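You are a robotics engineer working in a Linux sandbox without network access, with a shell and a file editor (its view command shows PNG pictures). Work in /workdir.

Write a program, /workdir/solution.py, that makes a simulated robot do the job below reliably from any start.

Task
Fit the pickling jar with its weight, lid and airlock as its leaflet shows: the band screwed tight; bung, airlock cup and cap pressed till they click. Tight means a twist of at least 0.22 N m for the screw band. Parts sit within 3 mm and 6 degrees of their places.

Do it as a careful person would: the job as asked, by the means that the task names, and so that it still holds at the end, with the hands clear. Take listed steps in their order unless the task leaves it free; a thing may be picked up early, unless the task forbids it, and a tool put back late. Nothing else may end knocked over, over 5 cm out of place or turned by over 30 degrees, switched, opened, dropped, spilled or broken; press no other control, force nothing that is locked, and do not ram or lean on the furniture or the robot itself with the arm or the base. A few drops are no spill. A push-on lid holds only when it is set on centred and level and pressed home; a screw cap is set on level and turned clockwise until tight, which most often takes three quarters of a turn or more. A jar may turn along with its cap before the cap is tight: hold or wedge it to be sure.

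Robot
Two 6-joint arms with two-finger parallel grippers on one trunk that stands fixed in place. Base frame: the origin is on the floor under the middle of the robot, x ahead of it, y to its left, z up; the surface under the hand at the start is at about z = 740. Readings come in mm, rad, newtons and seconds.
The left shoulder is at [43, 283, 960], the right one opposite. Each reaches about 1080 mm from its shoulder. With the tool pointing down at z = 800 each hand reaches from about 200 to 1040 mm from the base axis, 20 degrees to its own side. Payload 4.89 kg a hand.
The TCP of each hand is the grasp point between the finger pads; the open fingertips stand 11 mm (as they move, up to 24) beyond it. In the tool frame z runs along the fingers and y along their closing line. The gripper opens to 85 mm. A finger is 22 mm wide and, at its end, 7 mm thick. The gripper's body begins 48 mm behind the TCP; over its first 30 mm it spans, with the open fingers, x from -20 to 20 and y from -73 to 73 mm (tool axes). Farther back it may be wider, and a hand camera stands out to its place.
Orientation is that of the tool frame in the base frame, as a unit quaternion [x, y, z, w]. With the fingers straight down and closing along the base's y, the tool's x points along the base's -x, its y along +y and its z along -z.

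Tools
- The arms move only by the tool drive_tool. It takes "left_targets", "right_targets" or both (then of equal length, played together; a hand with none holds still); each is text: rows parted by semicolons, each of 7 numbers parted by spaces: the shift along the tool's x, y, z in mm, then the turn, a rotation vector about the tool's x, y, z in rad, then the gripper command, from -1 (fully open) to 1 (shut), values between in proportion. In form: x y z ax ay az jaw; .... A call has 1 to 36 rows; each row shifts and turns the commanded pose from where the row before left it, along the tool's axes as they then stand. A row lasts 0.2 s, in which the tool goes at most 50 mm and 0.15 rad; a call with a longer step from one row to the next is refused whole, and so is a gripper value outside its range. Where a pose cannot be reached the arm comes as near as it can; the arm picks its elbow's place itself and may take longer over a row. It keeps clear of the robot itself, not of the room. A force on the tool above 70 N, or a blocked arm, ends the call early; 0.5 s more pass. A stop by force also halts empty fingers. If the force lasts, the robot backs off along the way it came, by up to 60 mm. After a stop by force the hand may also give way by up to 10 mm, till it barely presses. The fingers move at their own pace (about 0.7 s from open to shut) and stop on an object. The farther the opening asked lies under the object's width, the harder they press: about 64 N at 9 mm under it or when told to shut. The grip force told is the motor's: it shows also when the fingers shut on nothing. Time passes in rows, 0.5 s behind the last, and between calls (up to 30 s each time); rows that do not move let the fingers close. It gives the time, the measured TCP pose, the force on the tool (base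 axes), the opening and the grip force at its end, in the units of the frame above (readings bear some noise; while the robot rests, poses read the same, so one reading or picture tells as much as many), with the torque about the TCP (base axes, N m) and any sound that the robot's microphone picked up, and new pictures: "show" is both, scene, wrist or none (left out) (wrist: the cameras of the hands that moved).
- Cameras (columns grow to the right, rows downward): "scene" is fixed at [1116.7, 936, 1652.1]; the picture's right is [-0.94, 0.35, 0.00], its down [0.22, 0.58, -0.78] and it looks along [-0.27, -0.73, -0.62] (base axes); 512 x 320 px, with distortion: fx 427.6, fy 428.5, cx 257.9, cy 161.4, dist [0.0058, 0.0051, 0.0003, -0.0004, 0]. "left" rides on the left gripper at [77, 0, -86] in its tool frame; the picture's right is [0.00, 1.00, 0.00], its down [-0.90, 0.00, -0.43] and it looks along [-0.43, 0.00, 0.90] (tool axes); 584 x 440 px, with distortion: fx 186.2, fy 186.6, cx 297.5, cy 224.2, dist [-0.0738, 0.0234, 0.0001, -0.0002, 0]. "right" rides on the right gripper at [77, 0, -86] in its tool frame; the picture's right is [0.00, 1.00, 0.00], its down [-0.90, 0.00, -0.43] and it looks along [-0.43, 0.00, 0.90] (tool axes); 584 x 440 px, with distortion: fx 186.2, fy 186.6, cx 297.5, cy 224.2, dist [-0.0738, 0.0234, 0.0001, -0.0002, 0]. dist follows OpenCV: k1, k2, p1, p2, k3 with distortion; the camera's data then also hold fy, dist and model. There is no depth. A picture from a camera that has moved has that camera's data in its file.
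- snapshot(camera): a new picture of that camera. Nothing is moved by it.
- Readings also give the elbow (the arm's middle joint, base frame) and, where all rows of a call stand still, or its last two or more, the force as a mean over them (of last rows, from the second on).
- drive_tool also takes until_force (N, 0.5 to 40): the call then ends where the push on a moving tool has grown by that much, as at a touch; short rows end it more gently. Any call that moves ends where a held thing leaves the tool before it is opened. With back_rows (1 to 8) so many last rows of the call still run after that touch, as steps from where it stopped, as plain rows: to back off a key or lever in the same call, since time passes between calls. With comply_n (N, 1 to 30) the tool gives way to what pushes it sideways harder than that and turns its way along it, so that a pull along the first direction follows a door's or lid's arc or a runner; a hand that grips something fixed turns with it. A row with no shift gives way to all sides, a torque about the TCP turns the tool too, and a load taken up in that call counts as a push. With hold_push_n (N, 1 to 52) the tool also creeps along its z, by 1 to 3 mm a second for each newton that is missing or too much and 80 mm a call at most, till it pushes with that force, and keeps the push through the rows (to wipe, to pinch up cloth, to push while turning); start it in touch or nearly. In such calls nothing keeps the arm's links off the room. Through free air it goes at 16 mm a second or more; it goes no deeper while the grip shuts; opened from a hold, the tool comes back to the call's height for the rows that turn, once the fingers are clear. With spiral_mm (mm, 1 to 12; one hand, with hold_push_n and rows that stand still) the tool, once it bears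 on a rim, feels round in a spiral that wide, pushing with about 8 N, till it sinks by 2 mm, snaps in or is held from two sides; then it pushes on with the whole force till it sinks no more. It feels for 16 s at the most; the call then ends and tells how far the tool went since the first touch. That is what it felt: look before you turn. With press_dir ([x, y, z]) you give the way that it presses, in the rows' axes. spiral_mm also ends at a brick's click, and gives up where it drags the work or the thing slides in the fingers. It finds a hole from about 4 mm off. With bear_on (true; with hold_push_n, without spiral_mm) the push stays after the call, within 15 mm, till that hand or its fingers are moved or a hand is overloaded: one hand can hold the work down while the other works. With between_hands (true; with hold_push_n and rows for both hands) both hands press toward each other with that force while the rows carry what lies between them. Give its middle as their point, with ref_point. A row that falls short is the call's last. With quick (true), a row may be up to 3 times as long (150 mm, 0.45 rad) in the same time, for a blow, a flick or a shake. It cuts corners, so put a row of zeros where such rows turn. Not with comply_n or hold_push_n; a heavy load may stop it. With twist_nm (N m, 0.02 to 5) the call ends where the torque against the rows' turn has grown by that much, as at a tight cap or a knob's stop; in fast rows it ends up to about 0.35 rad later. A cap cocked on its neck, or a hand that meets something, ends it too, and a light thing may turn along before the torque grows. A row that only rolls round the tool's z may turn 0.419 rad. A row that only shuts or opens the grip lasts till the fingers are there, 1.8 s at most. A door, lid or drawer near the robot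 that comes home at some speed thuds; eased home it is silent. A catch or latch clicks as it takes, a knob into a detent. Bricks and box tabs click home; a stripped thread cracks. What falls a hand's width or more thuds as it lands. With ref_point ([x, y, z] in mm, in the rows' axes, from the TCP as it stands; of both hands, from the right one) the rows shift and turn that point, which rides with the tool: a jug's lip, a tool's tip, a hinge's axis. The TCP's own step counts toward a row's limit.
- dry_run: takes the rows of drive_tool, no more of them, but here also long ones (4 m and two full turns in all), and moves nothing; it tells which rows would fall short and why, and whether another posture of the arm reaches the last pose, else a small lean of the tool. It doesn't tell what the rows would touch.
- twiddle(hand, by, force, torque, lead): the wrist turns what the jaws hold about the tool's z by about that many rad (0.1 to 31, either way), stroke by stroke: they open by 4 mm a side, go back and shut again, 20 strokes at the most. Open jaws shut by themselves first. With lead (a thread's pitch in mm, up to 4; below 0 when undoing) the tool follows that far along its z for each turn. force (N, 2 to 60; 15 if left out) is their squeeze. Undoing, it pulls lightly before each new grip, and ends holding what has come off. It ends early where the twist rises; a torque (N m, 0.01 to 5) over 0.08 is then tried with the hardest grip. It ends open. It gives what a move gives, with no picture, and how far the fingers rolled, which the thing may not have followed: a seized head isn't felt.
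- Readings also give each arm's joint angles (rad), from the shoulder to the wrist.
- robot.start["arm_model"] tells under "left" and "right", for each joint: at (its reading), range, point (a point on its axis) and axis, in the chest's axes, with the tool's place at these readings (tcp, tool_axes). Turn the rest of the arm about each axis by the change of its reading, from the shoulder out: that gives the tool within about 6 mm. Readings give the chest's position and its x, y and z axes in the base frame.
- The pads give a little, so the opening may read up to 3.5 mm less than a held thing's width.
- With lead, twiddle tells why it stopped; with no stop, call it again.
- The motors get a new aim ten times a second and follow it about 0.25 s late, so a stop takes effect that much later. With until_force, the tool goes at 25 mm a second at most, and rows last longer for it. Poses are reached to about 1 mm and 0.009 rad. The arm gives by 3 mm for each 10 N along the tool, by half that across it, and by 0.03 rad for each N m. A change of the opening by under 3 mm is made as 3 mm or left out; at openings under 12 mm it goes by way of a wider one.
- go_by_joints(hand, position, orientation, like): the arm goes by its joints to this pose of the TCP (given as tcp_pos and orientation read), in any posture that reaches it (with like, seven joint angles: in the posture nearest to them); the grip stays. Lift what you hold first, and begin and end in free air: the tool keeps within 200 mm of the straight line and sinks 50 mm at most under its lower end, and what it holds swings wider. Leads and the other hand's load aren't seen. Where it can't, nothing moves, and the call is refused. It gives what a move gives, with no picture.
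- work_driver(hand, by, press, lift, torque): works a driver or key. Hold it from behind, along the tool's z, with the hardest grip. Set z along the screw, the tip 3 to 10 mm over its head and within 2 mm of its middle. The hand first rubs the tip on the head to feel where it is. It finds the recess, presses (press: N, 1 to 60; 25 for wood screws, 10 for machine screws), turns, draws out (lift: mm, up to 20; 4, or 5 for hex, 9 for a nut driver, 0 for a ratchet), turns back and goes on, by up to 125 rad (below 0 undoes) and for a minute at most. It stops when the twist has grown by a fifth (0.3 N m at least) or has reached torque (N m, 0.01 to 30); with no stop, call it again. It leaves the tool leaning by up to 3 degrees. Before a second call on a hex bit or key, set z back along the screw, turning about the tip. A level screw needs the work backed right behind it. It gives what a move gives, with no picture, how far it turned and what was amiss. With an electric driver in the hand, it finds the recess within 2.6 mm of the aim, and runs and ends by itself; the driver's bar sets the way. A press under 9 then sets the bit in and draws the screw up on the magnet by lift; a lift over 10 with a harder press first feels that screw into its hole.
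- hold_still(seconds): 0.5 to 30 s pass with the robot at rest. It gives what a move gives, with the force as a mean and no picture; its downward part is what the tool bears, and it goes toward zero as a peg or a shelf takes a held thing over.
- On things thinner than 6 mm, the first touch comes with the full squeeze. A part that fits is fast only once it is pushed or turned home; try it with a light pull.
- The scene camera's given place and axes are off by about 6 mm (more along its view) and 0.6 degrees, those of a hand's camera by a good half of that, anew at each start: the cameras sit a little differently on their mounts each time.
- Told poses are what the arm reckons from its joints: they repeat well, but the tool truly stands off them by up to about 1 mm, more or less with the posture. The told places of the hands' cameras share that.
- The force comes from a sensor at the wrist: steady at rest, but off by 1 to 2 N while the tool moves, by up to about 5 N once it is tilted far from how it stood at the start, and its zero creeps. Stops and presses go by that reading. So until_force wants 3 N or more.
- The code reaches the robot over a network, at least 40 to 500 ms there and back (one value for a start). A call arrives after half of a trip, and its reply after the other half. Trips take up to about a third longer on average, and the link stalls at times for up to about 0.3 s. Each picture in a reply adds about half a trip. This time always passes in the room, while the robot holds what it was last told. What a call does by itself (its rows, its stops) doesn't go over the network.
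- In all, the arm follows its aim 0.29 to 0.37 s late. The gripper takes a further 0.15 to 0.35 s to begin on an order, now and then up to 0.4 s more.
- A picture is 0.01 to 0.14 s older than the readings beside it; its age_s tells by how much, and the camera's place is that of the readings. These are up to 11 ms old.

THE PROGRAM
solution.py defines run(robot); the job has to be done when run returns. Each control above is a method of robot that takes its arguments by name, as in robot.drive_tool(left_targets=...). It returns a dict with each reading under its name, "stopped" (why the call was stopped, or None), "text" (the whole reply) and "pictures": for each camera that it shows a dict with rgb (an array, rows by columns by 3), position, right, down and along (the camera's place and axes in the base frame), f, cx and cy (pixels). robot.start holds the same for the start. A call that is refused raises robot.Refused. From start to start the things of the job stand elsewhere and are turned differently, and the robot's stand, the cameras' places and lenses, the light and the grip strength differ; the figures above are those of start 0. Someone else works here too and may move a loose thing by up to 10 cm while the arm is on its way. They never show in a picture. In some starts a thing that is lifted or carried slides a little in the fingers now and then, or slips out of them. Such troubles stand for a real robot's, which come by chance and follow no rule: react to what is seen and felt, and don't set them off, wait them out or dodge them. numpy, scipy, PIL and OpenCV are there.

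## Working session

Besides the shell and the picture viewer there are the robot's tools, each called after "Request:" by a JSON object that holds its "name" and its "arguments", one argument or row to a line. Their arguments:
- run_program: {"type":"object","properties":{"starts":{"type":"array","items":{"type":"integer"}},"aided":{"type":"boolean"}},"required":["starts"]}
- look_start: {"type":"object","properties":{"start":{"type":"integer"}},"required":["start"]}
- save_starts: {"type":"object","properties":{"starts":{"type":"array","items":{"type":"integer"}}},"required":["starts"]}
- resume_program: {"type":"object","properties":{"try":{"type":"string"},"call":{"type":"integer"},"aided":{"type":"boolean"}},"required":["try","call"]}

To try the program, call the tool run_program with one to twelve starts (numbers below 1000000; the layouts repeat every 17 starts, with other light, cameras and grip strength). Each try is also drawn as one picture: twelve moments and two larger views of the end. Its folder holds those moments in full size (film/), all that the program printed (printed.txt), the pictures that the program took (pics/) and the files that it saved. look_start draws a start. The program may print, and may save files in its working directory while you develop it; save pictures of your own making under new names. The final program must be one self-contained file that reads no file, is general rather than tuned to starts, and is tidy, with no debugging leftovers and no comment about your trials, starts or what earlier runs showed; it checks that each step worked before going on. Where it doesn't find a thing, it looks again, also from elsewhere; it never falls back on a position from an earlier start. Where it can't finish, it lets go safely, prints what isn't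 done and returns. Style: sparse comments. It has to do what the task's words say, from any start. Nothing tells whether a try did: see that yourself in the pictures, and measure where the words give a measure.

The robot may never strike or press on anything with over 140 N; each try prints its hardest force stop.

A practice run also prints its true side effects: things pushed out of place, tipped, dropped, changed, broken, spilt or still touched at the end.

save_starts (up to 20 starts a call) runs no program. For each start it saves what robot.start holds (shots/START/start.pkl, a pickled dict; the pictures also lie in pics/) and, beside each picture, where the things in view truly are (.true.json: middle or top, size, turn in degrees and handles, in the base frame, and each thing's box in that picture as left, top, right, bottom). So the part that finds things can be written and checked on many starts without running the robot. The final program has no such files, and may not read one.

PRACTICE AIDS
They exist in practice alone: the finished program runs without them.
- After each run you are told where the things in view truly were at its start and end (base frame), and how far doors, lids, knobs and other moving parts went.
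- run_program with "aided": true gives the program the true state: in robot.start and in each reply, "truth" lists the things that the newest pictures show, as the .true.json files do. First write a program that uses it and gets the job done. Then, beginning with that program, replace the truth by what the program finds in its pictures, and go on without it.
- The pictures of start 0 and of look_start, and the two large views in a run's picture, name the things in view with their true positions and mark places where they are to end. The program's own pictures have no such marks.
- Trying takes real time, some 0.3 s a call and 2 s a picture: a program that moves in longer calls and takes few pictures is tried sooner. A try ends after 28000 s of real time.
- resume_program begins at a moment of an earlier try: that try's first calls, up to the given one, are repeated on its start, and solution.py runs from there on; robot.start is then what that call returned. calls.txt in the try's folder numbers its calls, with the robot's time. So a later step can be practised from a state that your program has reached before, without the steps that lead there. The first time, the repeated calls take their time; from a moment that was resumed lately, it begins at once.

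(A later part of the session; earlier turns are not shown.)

Request:
{"name": "run_program", "arguments": {
  "starts": [544,545,546,547,548,551,553,554,555,556,558,560],
  "aided": true
}}

```text
start 544: the program ran to its end; ended at 1590 s after 714 calls; force stops 0; side effects: none; picture: runs/023_start544/film.png
truly, at the start (base frame, mm): pickling jar middle [833.0, -32.0, 807.0], turned 142.0 degrees; pickle follower middle [839.0, -184.0, 766.0], turned -67.0 degrees; stone weight middle [732.0, -358.0, 753.0], turned 22.0 degrees; pickling lid middle [757.0, -179.0, 756.0], turned 157.0 degrees; airlock bell middle [828.0, 128.0, 766.0], turned -126.0 degrees; screw band middle [867.0, -277.0, 754.0], turned 0.0 degrees; rubber bung middle [905.0, 110.0, 756.0], turned 129.0 degrees; airlock cup middle [745.0, 214.0, 763.0], turned -10.0 degrees; airlock cap middle [991.0, 229.0, 746.0], turned -130.0 degrees; pickling leaflet middle [585.0, 43.0, 873.0], turned 96.0 degrees; airlock tray middle [820.0, 170.0, 751.0], turned 90.0 degrees
truly, at the end (base frame, mm): pickling jar middle [835.0, -33.0, 807.0], turned 133.0 degrees; stone weight middle [835.0, -33.0, 849.0], turned 33.0 degrees; pickling lid middle [834.0, -33.0, 879.0], turned 162.0 degrees; airlock bell middle [835.0, -32.0, 925.0], turned 112.0 degrees; screw band middle [835.0, -33.0, 872.0], turned -84.0 degrees; rubber bung middle [835.0, -33.0, 891.0], turned 119.0 degrees; airlock cup middle [834.0, -32.0, 916.0], turned -161.0 degrees; airlock cap middle [834.0, -31.0, 948.0], turned -157.0 degrees; green t-shirt middle [741.0, -512.0, 772.0], its own corners (two of the hem, then the upper outer ends) [[745.0, -591.0, 741.0], [737.0, -519.0, 741.0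], [839.0, -463.0, 741.0], [664.0, -567.0, 741.0]], the middle of its top edge [763.0, -428.0, 745.0], 21% lying open
the follower left the fingers. | the weight left the fingers. | the band is not where it was. | the bung is not fast. | the fingers met something at the cup. | The jar is fitted. END 714

start 545: the program ran to its end; ended at 940 s after 567 calls; force stops 0; side effects: none; picture: runs/023_start545/film.png
truly, at the start (base frame, mm): pickling jar middle [682.0, -64.0, 807.0], turned -108.0 degrees; pickle follower middle [788.0, -213.0, 766.0], turned -56.0 degrees; stone weight middle [677.0, -352.0, 759.0], turned -142.0 degrees; pickling lid middle [673.0, -233.0, 756.0], turned 90.0 degrees; airlock bell middle [641.0, 76.0, 766.0], turned -152.0 degrees; screw band middle [767.0, -327.0, 754.0], turned 0.0 degrees; rubber bung middle [706.0, 97.0, 756.0], turned 132.0 degrees; airlock cup middle [715.0, 183.0, 763.0], turned 57.0 degrees; airlock cap middle [869.0, 173.0, 746.0], turned 13.0 degrees; jar lid tray middle [720.0, -280.0, 746.0], turned 90.0 degrees; pickling leaflet middle [475.0, -79.0, 873.0], turned 94.0 degrees; airlock tray middle [720.0, 120.0, 751.0], turned 90.0 degrees; green t-shirt middle [641.0, -562.0, 772.0], its own corners (two of the hem, then the upper outer ends) [[645.0, -641.0, 741.0], [637.0, -569.0, 741.0], [739.0, -513.0, 741.0], [564.0, -617.0, 741.0]], the middle of its top edge [663.0, -478.0, 745.0], 21% lying open
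truly, at the end (base frame, mm): pickling jar middle [680.0, -64.0, 807.0], turned -112.0 degrees; stone weight middle [678.0, -63.0, 849.0], turned -125.0 degrees; pickling lid middle [680.0, -64.0, 879.0], turned 137.0 degrees; airlock bell middle [679.0, -63.0, 925.0], turned 175.0 degrees; screw band middle [680.0, -64.0, 872.0], turned -78.0 degrees; rubber bung middle [680.0, -64.0, 890.0], turned 117.0 degrees; airlock cup middle [680.0, -64.0, 916.0], turned 123.0 degrees; airlock cap middle [680.0, -64.0, 948.0], turned -7.0 degrees; green t-shirt middle [641.0, -562.0, 772.0], its own corners (two of the hem, then the upper outer ends) [[645.0, -641.0, 741.0], [637.0, -569.0, 741.0], [739.0, -513.0, 741.0], [564.0, -617.0, 741.0]], the middle of its top edge [663.0, -478.0, 745.0], 21% lying open
the lid is not where it was. | the right arm was held up. | the bell left the fingers. | The jar is fitted. END 567

start 546: the program ran to its end; ended at 1341 s after 696 calls; force stops 0; side effects: none; picture: runs/023_start546/film.png
truly, at the start (base frame, mm): pickling jar middle [606.0, -75.0, 807.0], turned 173.0 degrees; pickle follower middle [693.0, -214.0, 766.0], turned 23.0 degrees; stone weight middle [685.0, -428.0, 753.0], turned -109.0 degrees; pickling lid middle [623.0, -233.0, 756.0], turned 90.0 degrees; airlock bell middle [592.0, 115.0, 766.0], turned -47.0 degrees; screw band middle [717.0, -327.0, 754.0], turned 0.0 degrees; rubber bung middle [658.0, 87.0, 756.0], turned -88.0 degrees; airlock cup middle [635.0, 179.0, 763.0], turned -1.0 degrees; airlock cap middle [754.0, 250.0, 746.0], turned 171.0 degrees; pickling leaflet middle [414.0, -51.0, 873.0], turned 87.0 degrees; airlock tray middle [658.0, 105.0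, 751.0], turned 96.0 degrees; jar lid tray middle [670.0, -280.0, 746.0], turned 90.0 degrees; green t-shirt middle [591.0, -562.0, 772.0], its own corners (two of the hem, then the upper outer ends) [[595.0, -641.0, 741.0], [587.0, -569.0, 741.0], [689.0, -513.0, 741.0], [514.0, -617.0, 741.0]], the middle of its top edge [613.0, -478.0, 745.0], 21% lying open
truly, at the end (base frame, mm): pickling jar middle [607.0, -73.0, 807.0], turned 172.0 degrees; pickle follower middle [606.0, -72.0, 852.0], turned 35.0 degrees; stone weight middle [607.0, -72.0, 849.0], turned -57.0 degrees; pickling lid middle [606.0, -73.0, 879.0], turned 103.0 degrees; airlock bell middle [625.0, -144.0, 752.0], turned 96.0 degrees; screw band middle [607.0, -73.0, 872.0], turned -76.0 degrees; rubber bung middle [606.0, -73.0, 890.0], turned -99.0 degrees; airlock cup middle [606.0, -73.0, 916.0], turned -168.0 degrees; airlock cap middle [754.0, 250.0, 746.0], turned 171.0 degrees; green t-shirt middle [591.0, -562.0, 772.0], its own corners (two of the hem, then the upper outer ends) [[595.0, -641.0, 741.0], [587.0, -569.0, 741.0], [689.0, -513.0, 741.0], [514.0, -617.0, 741.0]], the middle of its top edge [613.0, -478.0, 745.0], 21% lying open; jar lid tray middle [670.0, -280.0, 746.0], turned 90.0 degrees
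the cup is not where it was. | the cup left the fingers. | the cup left the fingers. | the bell left the fingers. | no hand can get at the bell. | no hand can get at the bell. | no hand can get at the bell. | no hand can get at the bell. | no hand can get at the bell. | no hand can get at the bell. | Stopped: the bell could not be fitted. Not fitted: bell, cap. END 696

start 547: the program ran to its end; ended at 1002 s after 565 calls; force stops 0; side effects: none; picture: runs/023_start547/film.png
truly, at the start (base frame, mm): pickling jar middle [726.0, 82.0, 807.0], turned 121.0 degrees; pickle follower middle [767.0, -83.0, 766.0], turned 90.0 degrees; stone weight middle [680.0, -275.0, 753.0], turned 160.0 degrees; pickling lid middle [673.0, -83.0, 756.0], turned 90.0 degrees; airlock bell middle [766.0, 262.0, 766.0], turned -22.0 degrees; screw band middle [767.0, -177.0, 754.0], turned 0.0 degrees; rubber bung middle [715.0, 235.0, 756.0], turned -178.0 degrees; airlock cup middle [592.0, 481.0, 757.0], turned -77.0 degrees; airlock cap middle [775.0, 342.0, 752.0], turned 83.0 degrees; pickling leaflet middle [483.0, 10.0, 873.0], turned 89.0 degrees; jar lid tray middle [720.0, -130.0, 746.0], turned 90.0 degrees; green t-shirt middle [641.0, -412.0, 772.0], its own corners (two of the hem, then the upper outer ends) [[645.0, -491.0, 741.0], [637.0, -419.0, 741.0], [739.0, -363.0, 741.0], [564.0, -467.0, 741.0]], the middle of its top edge [663.0, -328.0, 745.0], 21% lying open; airlock tray middle [720.0, 270.0, 751.0], turned 90.0 degrees
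truly, at the end (base frame, mm): pickling jar middle [727.0, 82.0, 807.0], turned 119.0 degrees; stone weight middle [727.0, 82.0, 849.0], turned 174.0 degrees; pickling lid middle [727.0, 83.0, 879.0], turned 95.0 degrees; airlock bell middle [727.0, 83.0, 925.0], turned -25.0 degrees; screw band middle [727.0, 82.0, 872.0], turned -79.0 degrees; rubber bung middle [727.0, 83.0, 890.0], turned 172.0 degrees; airlock cup middle [727.0, 83.0, 916.0], turned 46.0 degrees; airlock cap middle [727.0, 83.0, 948.0], turned 63.0 degrees; green t-shirt middle [641.0, -412.0, 772.0], its own corners (two of the hem, then the upper outer ends) [[645.0, -491.0, 741.0], [637.0, -419.0, 741.0], [739.0, -363.0, 741.0], [564.0, -467.0, 741.0]], the middle of its top edge [663.0, -328.0, 745.0], 21% lying open
the follower left the fingers. | the bell left the fingers. | The jar is fitted. END 565

start 548: the program ran to its end; ended at 1861 s after 1104 calls; force stops 0; side effects: none; picture: runs/023_start548/film.png
truly, at the start (base frame, mm): pickling jar middle [747.0, -3.0, 807.0], turned -1.0 degrees; pickle follower middle [881.0, -123.0, 766.0], turned -149.0 degrees; stone weight middle [791.0, -254.0, 759.0], turned 110.0 degrees; pickling lid middle [773.0, -133.0, 756.0], turned 90.0 degrees; airlock bell middle [828.0, 263.0, 766.0], turned 130.0 degrees; screw band middle [867.0, -227.0, 754.0], turned 0.0 degrees; rubber bung middle [784.0, 217.0, 756.0], turned -159.0 degrees; airlock cup middle [966.0, 166.0, 757.0], turned -6.0 degrees; airlock cap middle [923.0, 360.0, 746.0], turned -117.0 degrees; pickling leaflet middle [576.0, 19.0, 873.0], turned 94.0 degrees; airlock tray middle [825.0, 212.0, 751.0], turned 89.0 degrees
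truly, at the end (base frame, mm): pickling jar middle [743.0, 17.0, 807.0], turned -9.0 degrees; pickle follower middle [744.0, 18.0, 852.0], turned 4.0 degrees; stone weight middle [744.0, 19.0, 849.0], turned 147.0 degrees; pickling lid middle [743.0, 17.0, 879.0], turned 90.0 degrees; airlock bell middle [741.0, 19.0, 925.0], turned 89.0 degrees; screw band middle [743.0, 17.0, 872.0], turned -94.0 degrees; rubber bung middle [742.0, 17.0, 890.0], turned -174.0 degrees; airlock cup middle [742.0, 17.0, 916.0], turned -174.0 degrees; airlock cap middle [742.0, 17.0, 948.0], turned -148.0 degrees; green t-shirt middle [741.0, -462.0, 772.0], its own corners (two of the hem, then the upper outer ends) [[745.0, -541.0, 741.0], [737.0, -469.0, 741.0], [839.0, -413.0, 741.0], [664.0, -517.0, 741.0]], the middle of its top edge [763.0, -378.0, 745.0], 21% lying open
the follower left the fingers. | the weight left the fingers. | the cup sits badly in the fingers. | the bell left the fingers. | the bell left the fingers. | the bell does not go in. | the bell does not go in. | the cup is not where it was. | the bell is not where it was. | The jar is fitted. END 1104

start 551: the program did not end by itself; ended at 71 s after 46 calls; force stops 0; side effects: none; picture: runs/023_start551/film.png
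truly, at the start (base frame, mm): pickling jar middle [824.0, 8.0, 807.0], turned 72.0 degrees; pickle follower middle [867.0, -133.0, 766.0], turned 90.0 degrees; stone weight middle [722.0, -333.0, 753.0], turned 1.0 degrees; pickling lid middle [773.0, -133.0, 756.0], turned 90.0 degrees; airlock bell middle [754.0, 253.0, 766.0], turned -122.0 degrees; screw band middle [797.0, -216.0, 754.0], turned -144.0 degrees; rubber bung middle [928.0, 199.0, 750.0], turned -59.0 degrees; airlock cup middle [861.0, 185.0, 779.0], turned -1.0 degrees; airlock cap middle [1080.0, 251.0, 746.0], turned -18.0 degrees; pickling leaflet middle [576.0, -61.0, 873.0], turned 84.0 degrees; airlock tray middle [814.0, 230.0, 751.0], turned 90.0 degrees
truly, at the end (base frame, mm): pickling jar middle [824.0, 8.0, 807.0], turned 72.0 degrees; pickle follower middle [867.0, -133.0, 766.0], turned 90.0 degrees; stone weight middle [722.0, -333.0, 753.0], turned 1.0 degrees; pickling lid middle [773.0, -133.0, 756.0], turned 90.0 degrees; airlock bell middle [754.0, 253.0, 766.0], turned -122.0 degrees; screw band middle [797.0, -216.0, 754.0], turned -144.0 degrees; rubber bung middle [928.0, 199.0, 750.0], turned -59.0 degrees; airlock cup middle [861.0, 185.0, 779.0], turned -1.0 degrees; airlock cap middle [1080.0, 251.0, 746.0], turned -18.0 degrees; green t-shirt middle [741.0, -462.0, 772.0], its own corners (two of the hem, then the upper outer ends) [[745.0, -541.0, 741.0], [737.0, -469.0, 741.0], [839.0, -413.0, 741.0], [664.0, -517.0, 741.0]], the middle of its top edge [763.0, -378.0, 745.0], 21% lying open; jar lid tray middle [820.0, -180.0, 746.0], turned 90.0 degrees; pickling leaflet middle [576.0, -61.0, 873.0], turned 84.0 degrees

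start 553: the program ran to its end; ended at 1316 s after 682 calls; force stops 0; side effects: none; picture: runs/023_start553/film.png
truly, at the start (base frame, mm): pickling jar middle [830.0, 107.0, 807.0], turned 180.0 degrees; pickle follower middle [867.0, -83.0, 766.0], turned 90.0 degrees; stone weight middle [774.0, -271.0, 753.0], turned -136.0 degrees; pickling lid middle [773.0, -83.0, 756.0], turned 90.0 degrees; airlock bell middle [841.0, 227.0, 766.0], turned -108.0 degrees; screw band middle [800.0, -168.0, 754.0], turned -55.0 degrees; rubber bung middle [907.0, 252.0, 756.0], turned -80.0 degrees; airlock cup middle [679.0, 240.0, 757.0], turned -179.0 degrees; airlock cap middle [865.0, 429.0, 746.0], turned 35.0 degrees; pickling leaflet middle [570.0, 159.0, 873.0], turned 91.0 degrees; jar lid tray middle [820.0, -130.0, 746.0], turned 90.0 degrees; green t-shirt middle [741.0, -412.0, 772.0], its own corners (two of the hem, then the upper outer ends) [[745.0, -491.0, 741.0], [737.0, -419.0, 741.0], [839.0, -363.0, 741.0], [664.0, -467.0, 741.0]], the middle of its top edge [763.0, -328.0, 745.0], 21% lying open; airlock tray middle [820.0, 270.0, 751.0], turned 90.0 degrees
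truly, at the end (base frame, mm): pickling jar middle [830.0, 106.0, 807.0], turned 175.0 degrees; stone weight middle [830.0, 108.0, 849.0], turned 9.0 degrees; pickling lid middle [831.0, 107.0, 879.0], turned 94.0 degrees; airlock bell middle [831.0, 107.0, 925.0], turned -118.0 degrees; screw band middle [830.0, 106.0, 872.0], turned -6.0 degrees; rubber bung middle [831.0, 107.0, 890.0], turned -85.0 degrees; airlock cup middle [831.0, 107.0, 916.0], turned 124.0 degrees; airlock cap middle [831.0, 107.0, 948.0], turned -56.0 degrees; green t-shirt middle [741.0, -412.0, 772.0], its own corners (two of the hem, then the upper outer ends) [[745.0, -491.0, 741.0], [737.0, -419.0, 741.0], [839.0, -363.0, 741.0], [664.0, -467.0, 741.0]], the middle of its top edge [763.0, -328.0, 745.0], 21% lying open
the follower left the fingers. | the follower is not in sight. | the cap left the fingers. | The jar is fitted. END 682

start 554: the program ran to its end; ended at 904 s after 605 calls; force stops 0; side effects: none; picture: runs/023_start554/film.png
truly, at the start (base frame, mm): pickling jar middle [762.0, -29.0, 807.0], turned 154.0 degrees; pickle follower middle [798.0, -183.0, 766.0], turned -61.0 degrees; stone weight middle [733.0, -292.0, 759.0], turned 175.0 degrees; pickling lid middle [723.0, -183.0, 756.0], turned 90.0 degrees; airlock bell middle [738.0, 182.0, 766.0], turned -98.0 degrees; screw band middle [817.0, -277.0, 754.0], turned 0.0 degrees; rubber bung middle [690.0, 220.0, 756.0], turned 36.0 degrees; airlock cup middle [895.0, 166.0, 757.0], turned -4.0 degrees; airlock cap middle [810.0, 203.0, 752.0], turned -34.0 degrees; pickling leaflet middle [534.0, 17.0, 873.0], turned 90.0 degrees; airlock tray middle [770.0, 185.0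, 751.0], turned 89.0 degrees
truly, at the end (base frame, mm): pickling jar middle [764.0, -28.0, 807.0], turned 152.0 degrees; stone weight middle [763.0, -29.0, 849.0], turned -161.0 degrees; pickling lid middle [765.0, -28.0, 879.0], turned 96.0 degrees; airlock bell middle [765.0, -28.0, 925.0], turned 103.0 degrees; screw band middle [764.0, -28.0, 872.0], turned -78.0 degrees; rubber bung middle [764.0, -28.0, 890.0], turned 17.0 degrees; airlock cup middle [764.0, -28.0, 916.0], turned 105.0 degrees; airlock cap middle [765.0, -28.0, 948.0], turned -54.0 degrees; green t-shirt middle [691.0, -512.0, 772.0], its own corners (two of the hem, then the upper outer ends) [[695.0, -591.0, 741.0], [687.0, -519.0, 741.0], [789.0, -463.0, 741.0], [614.0, -567.0, 741.0]], the middle of its top edge [713.0, -428.0, 745.0], 21% lying open
the weight left the fingers. | the bell left the fingers. | the bell sits badly in the fingers. | the bell is not where it was. | The jar is fitted. END 605

start 555: the program ran to its end; ended at 1301 s after 613 calls; force stops 0; side effects: none; picture: runs/023_start555/film.png
truly, at the start (base frame, mm): pickling jar middle [740.0, -27.0, 807.0], turned 68.0 degrees; pickle follower middle [817.0, -183.0, 766.0], turned 90.0 degrees; stone weight middle [762.0, -274.0, 759.0], turned 167.0 degrees; pickling lid middle [723.0, -183.0, 756.0], turned 90.0 degrees; airlock bell middle [659.0, 278.0, 760.0], turned -89.0 degrees; screw band middle [704.0, -362.0, 748.0], turned 1.0 degrees; rubber bung middle [813.0, 155.0, 756.0], turned 69.0 degrees; airlock cup middle [697.0, 118.0, 763.0], turned -88.0 degrees; airlock cap middle [947.0, 215.0, 746.0], turned -107.0 degrees; pickling leaflet middle [534.0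, -131.0, 873.0], turned 90.0 degrees; jar lid tray middle [770.0, -230.0, 746.0], turned 90.0 degrees; airlock tray middle [770.0, 170.0, 751.0], turned 90.0 degrees
truly, at the end (base frame, mm): pickling jar middle [744.0, -30.0, 807.0], turned 54.0 degrees; stone weight middle [746.0, -31.0, 849.0], turned 179.0 degrees; pickling lid middle [744.0, -30.0, 879.0], turned 80.0 degrees; airlock bell middle [744.0, -30.0, 925.0], turned -124.0 degrees; screw band middle [744.0, -30.0, 872.0], turned -78.0 degrees; rubber bung middle [744.0, -30.0, 890.0], turned 77.0 degrees; airlock cup middle [744.0, -30.0, 916.0], turned 152.0 degrees; airlock cap middle [744.0, -30.0, 948.0], turned -127.0 degrees; green t-shirt middle [691.0, -512.0, 772.0], its own corners (two of the hem, then the upper outer ends) [[695.0, -591.0, 741.0], [687.0, -519.0, 741.0], [789.0, -463.0, 741.0], [614.0, -567.0, 741.0]], the middle of its top edge [713.0, -428.0, 745.0], 21% lying open
the bung sits askew. | the bung sits askew. | the cup left the fingers. | the bell left the fingers. | The jar is fitted. END 613

start 556: the program did not end by itself; ended at 83 s after 46 calls; force stops 0; side effects: none; picture: runs/023_start556/film.png
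truly, at the start (base frame, mm): pickling jar middle [707.0, -44.0, 807.0], turned 70.0 degrees; pickle follower middle [817.0, -183.0, 766.0], turned 90.0 degrees; stone weight middle [741.0, -249.0, 759.0], turned -78.0 degrees; pickling lid middle [723.0, -183.0, 756.0], turned 90.0 degrees; airlock bell middle [705.0, 193.0, 766.0], turned 86.0 degrees; screw band middle [817.0, -277.0, 754.0], turned 0.0 degrees; rubber bung middle [841.0, 93.0, 756.0], turned -145.0 degrees; airlock cup middle [640.0, 61.0, 757.0], turned -152.0 degrees; airlock cap middle [861.0, 309.0, 746.0], turned 109.0 degrees; pickling leaflet middle [511.0, -66.0, 873.0], turned 89.0 degrees; jar lid tray middle [770.0, -230.0, 746.0], turned 90.0 degrees; airlock tray middle [770.0, 170.0, 751.0], turned 90.0 degrees; green t-shirt middle [691.0, -512.0, 772.0], its own corners (two of the hem, then the upper outer ends) [[695.0, -591.0, 741.0], [687.0, -519.0, 741.0], [789.0, -463.0, 741.0], [614.0, -567.0, 741.0]], the middle of its top edge [713.0, -428.0, 745.0], 21% lying open
truly, at the end (base frame, mm): pickling jar middle [707.0, -44.0, 807.0], turned 70.0 degrees; pickle follower middle [817.0, -183.0, 766.0], turned 90.0 degrees; stone weight middle [741.0, -249.0, 759.0], turned -78.0 degrees; pickling lid middle [723.0, -183.0, 756.0], turned 90.0 degrees; airlock bell middle [705.0, 193.0, 766.0], turned 86.0 degrees; screw band middle [817.0, -277.0, 754.0], turned 0.0 degrees; rubber bung middle [841.0, 93.0, 756.0], turned -145.0 degrees; airlock cup middle [640.0, 61.0, 757.0], turned -152.0 degrees; airlock cap middle [861.0, 309.0, 746.0], turned 109.0 degrees; green t-shirt middle [691.0, -512.0, 772.0], its own corners (two of the hem, then the upper outer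 ends) [[695.0, -591.0, 741.0], [687.0, -519.0, 741.0], [789.0, -463.0, 741.0], [614.0, -567.0, 741.0]], the middle of its top edge [713.0, -428.0, 745.0], 21% lying open; jar lid tray middle [770.0, -230.0, 746.0], turned 90.0 degrees

start 558: the program ran to its end; ended at 1282 s after 627 calls; force stops 0; side effects: none; picture: runs/023_start558/film.png
truly, at the start (base frame, mm): pickling jar middle [841.0, -21.0, 807.0], turned 131.0 degrees; pickle follower middle [867.0, -181.0, 766.0], turned 92.0 degrees; stone weight middle [755.0, -304.0, 759.0], turned -177.0 degrees; pickling lid middle [773.0, -184.0, 756.0], turned 92.0 degrees; airlock bell middle [751.0, 172.0, 766.0], turned 89.0 degrees; screw band middle [866.0, -255.0, 754.0], turned 77.0 degrees; rubber bung middle [856.0, 91.0, 756.0], turned -123.0 degrees; airlock cup middle [812.0, 244.0, 763.0], turned 1.0 degrees; airlock cap middle [1011.0, 192.0, 746.0], turned -33.0 degrees; pickling leaflet middle [566.0, -3.0, 873.0], turned 92.0 degrees; jar lid tray middle [822.0, -229.0, 746.0], turned 92.0 degrees; green t-shirt middle [741.0, -512.0, 772.0], its own corners (two of the hem, then the upper outer ends) [[745.0, -591.0, 741.0], [737.0, -519.0, 741.0], [839.0, -463.0, 741.0], [664.0, -567.0, 741.0]], the middle of its top edge [763.0, -428.0, 745.0], 21% lying open
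truly, at the end (base frame, mm): pickling jar middle [841.0, -20.0, 807.0], turned 129.0 degrees; pickle follower middle [841.0, -20.0, 852.0], turned 99.0 degrees; stone weight middle [841.0, -21.0, 849.0], turned -162.0 degrees; pickling lid middle [841.0, -19.0, 879.0], turned 120.0 degrees; airlock bell middle [839.0, -18.0, 925.0], turned 72.0 degrees; screw band middle [841.0, -20.0, 872.0], turned 0.0 degrees; rubber bung middle [841.0, -20.0, 890.0], turned -120.0 degrees; airlock cup middle [841.0, -20.0, 916.0], turned -10.0 degrees; airlock cap middle [841.0, -20.0, 948.0], turned -43.0 degrees; green t-shirt middle [741.0, -512.0, 772.0], its own corners (two of the hem, then the upper outer ends) [[745.0, -591.0, 741.0], [737.0, -519.0, 741.0], [839.0, -463.0, 741.0], [664.0, -567.0, 741.0]], the middle of its top edge [763.0, -428.0, 745.0], 21% lying open
the lid is not where it was. | the bell left the fingers. | the cap left the fingers. | The jar is fitted. END 627

start 560: the program ran to its end; ended at 1025 s after 584 calls; force stops 0; side effects: none; picture: runs/023_start560/film.png
truly, at the start (base frame, mm): pickling jar middle [715.0, -100.0, 807.0], turned 49.0 degrees; pickle follower middle [767.0, -233.0, 766.0], turned 90.0 degrees; stone weight middle [656.0, -294.0, 759.0], turned 91.0 degrees; pickling lid middle [673.0, -233.0, 756.0], turned 90.0 degrees; airlock bell middle [707.0, 104.0, 766.0], turned 76.0 degrees; screw band middle [767.0, -327.0, 754.0], turned 0.0 degrees; rubber bung middle [793.0, 31.0, 756.0], turned -175.0 degrees; airlock cup middle [639.0, 72.0, 763.0], turned -36.0 degrees; airlock cap middle [826.0, 254.0, 746.0], turned 75.0 degrees; pickling leaflet middle [479.0, -75.0,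 873.0], turned 87.0 degrees; jar lid tray middle [720.0, -280.0, 746.0], turned 90.0 degrees; airlock tray middle [712.0, 111.0, 751.0], turned 86.0 degrees
truly, at the end (base frame, mm): pickling jar middle [716.0, -99.0, 807.0], turned 47.0 degrees; pickle follower middle [716.0, -99.0, 852.0], turned 45.0 degrees; stone weight middle [717.0, -99.0, 849.0], turned 102.0 degrees; pickling lid middle [716.0, -99.0, 879.0], turned 98.0 degrees; airlock bell middle [717.0, -99.0, 925.0], turned 66.0 degrees; screw band middle [716.0, -99.0, 872.0], turned -76.0 degrees; rubber bung middle [716.0, -99.0, 890.0], turned 176.0 degrees; airlock cup middle [716.0, -99.0, 916.0], turned 120.0 degrees; airlock cap middle [716.0, -99.0, 948.0], turned 45.0 degrees; green t-shirt middle [641.0, -562.0, 772.0], its own corners (two of the hem, then the upper outer ends) [[645.0, -641.0, 741.0], [637.0, -569.0, 741.0], [739.0, -513.0, 741.0], [564.0, -617.0, 741.0]], the middle of its top edge [663.0, -478.0, 745.0], 21% lying open
the follower left the fingers. | the cup left the fingers. | The jar is fitted. END 584
```

```bash
cd /workdir; for r in 551 556; do ls -la runs/023_start$r; cat runs/023_start$r/printed.txt | tail -5; tail -4 runs/023_start$r/log.txt; tail -3 runs/023_start$r/calls.txt; done; free -m; nproc; cat /sys/fs/cgroup/memory.max /sys/fs/cgroup/memory.events 2>/dev/null; dmesg 2>/dev/null | tail -5
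```

```text
total 1848
drwxr-xr-x  4 agent agent    4096 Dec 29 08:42 .
drwxr-xr-x 98 agent agent    4096 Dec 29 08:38 ..
-rw-r--r--  1 agent agent     907 Jan  1  1970 calls.txt
drwxr-xr-x  2 agent agent    4096 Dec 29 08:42 film
-rw-r--r--  1 agent agent 1784698 Jan  1  1970 film.png
-rw-r--r--  1 agent agent       0 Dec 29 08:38 log.txt
drwxr-xr-x  2 agent agent    4096 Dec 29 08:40 pics
-rw-r--r--  1 agent agent       0 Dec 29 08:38 printed.txt
-rw-r--r--  1 agent agent   82892 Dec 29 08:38 solution.py
44 67.9 s snapshot
45 70.6 s drive_tool
46 70.6 s snapshot
total 1876
drwxr-xr-x  4 agent agent    4096 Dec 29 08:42 .
drwxr-xr-x 98 agent agent    4096 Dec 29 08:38 ..
-rw-r--r--  1 agent agent     909 Jan  1  1970 calls.txt
drwxr-xr-x  2 agent agent    4096 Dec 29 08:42 film
-rw-r--r--  1 agent agent 1813091 Jan  1  1970 film.png
-rw-r--r--  1 agent agent       0 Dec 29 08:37 log.txt
drwxr-xr-x  2 agent agent    4096 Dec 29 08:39 pics
-rw-r--r--  1 agent agent       0 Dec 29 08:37 printed.txt
-rw-r--r--  1 agent agent   82892 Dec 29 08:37 solution.py
44 79.8 s snapshot
45 82.8 s drive_tool
46 83.1 s snapshot
               total        used        free      shared  buff/cache   available
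Mem:            3984         352        3560          13         301        3632
Swap:              0           0           0
2
```

```bash
cd /workdir; ls; ls src dev; wc -l src/*.py; cat dev/build.sh
```

```text
dev
pics
runs
shots
solution.py
src
start0
v
dev:
aid1.py
aid2.py
base0.py
build.sh
cam.py
crops.py
drop.py
dv.py
fake.py
lay.py
logs.py
mc.py
mess.py
mont.py
pl.py
push_clear.txt
scatter.py
show.sh
t_again.py
t_bell.py
t_ends.py
t_feas.py
t_flip.py
t_held.py
t_injar.py
t_kin.py
t_lean.py
t_measure.py
t_mem.py
t_mount.py
t_plane.py
t_scatter.py
t_slides.py
t_stock.py
t_tray.py
t_trim.py
x_bung.py

src:
a_geom.py
b_parts.py
c_kin.py
d_view.py
e_fit.py
e_table.py
f_hand.py
g_job.py
   90 src/a_geom.py
  134 src/b_parts.py
   85 src/c_kin.py
  134 src/d_view.py
  155 src/e_fit.py
  266 src/e_table.py
  180 src/f_hand.py
  467 src/g_job.py
 1511 total
#!/bin/bash
# usage: build.sh [extra dev files]
cd /workdir; python3 - "$@" <<'P'
import glob,sys
open('solution.py','w').write('\n\n\n'.join(open(f).read().strip('\n') for f in sorted(glob.glob('src/*.py'))+sys.argv[1:])+'\n')
P
python3 -c "import ast;ast.parse(open('solution.py').read())"
```

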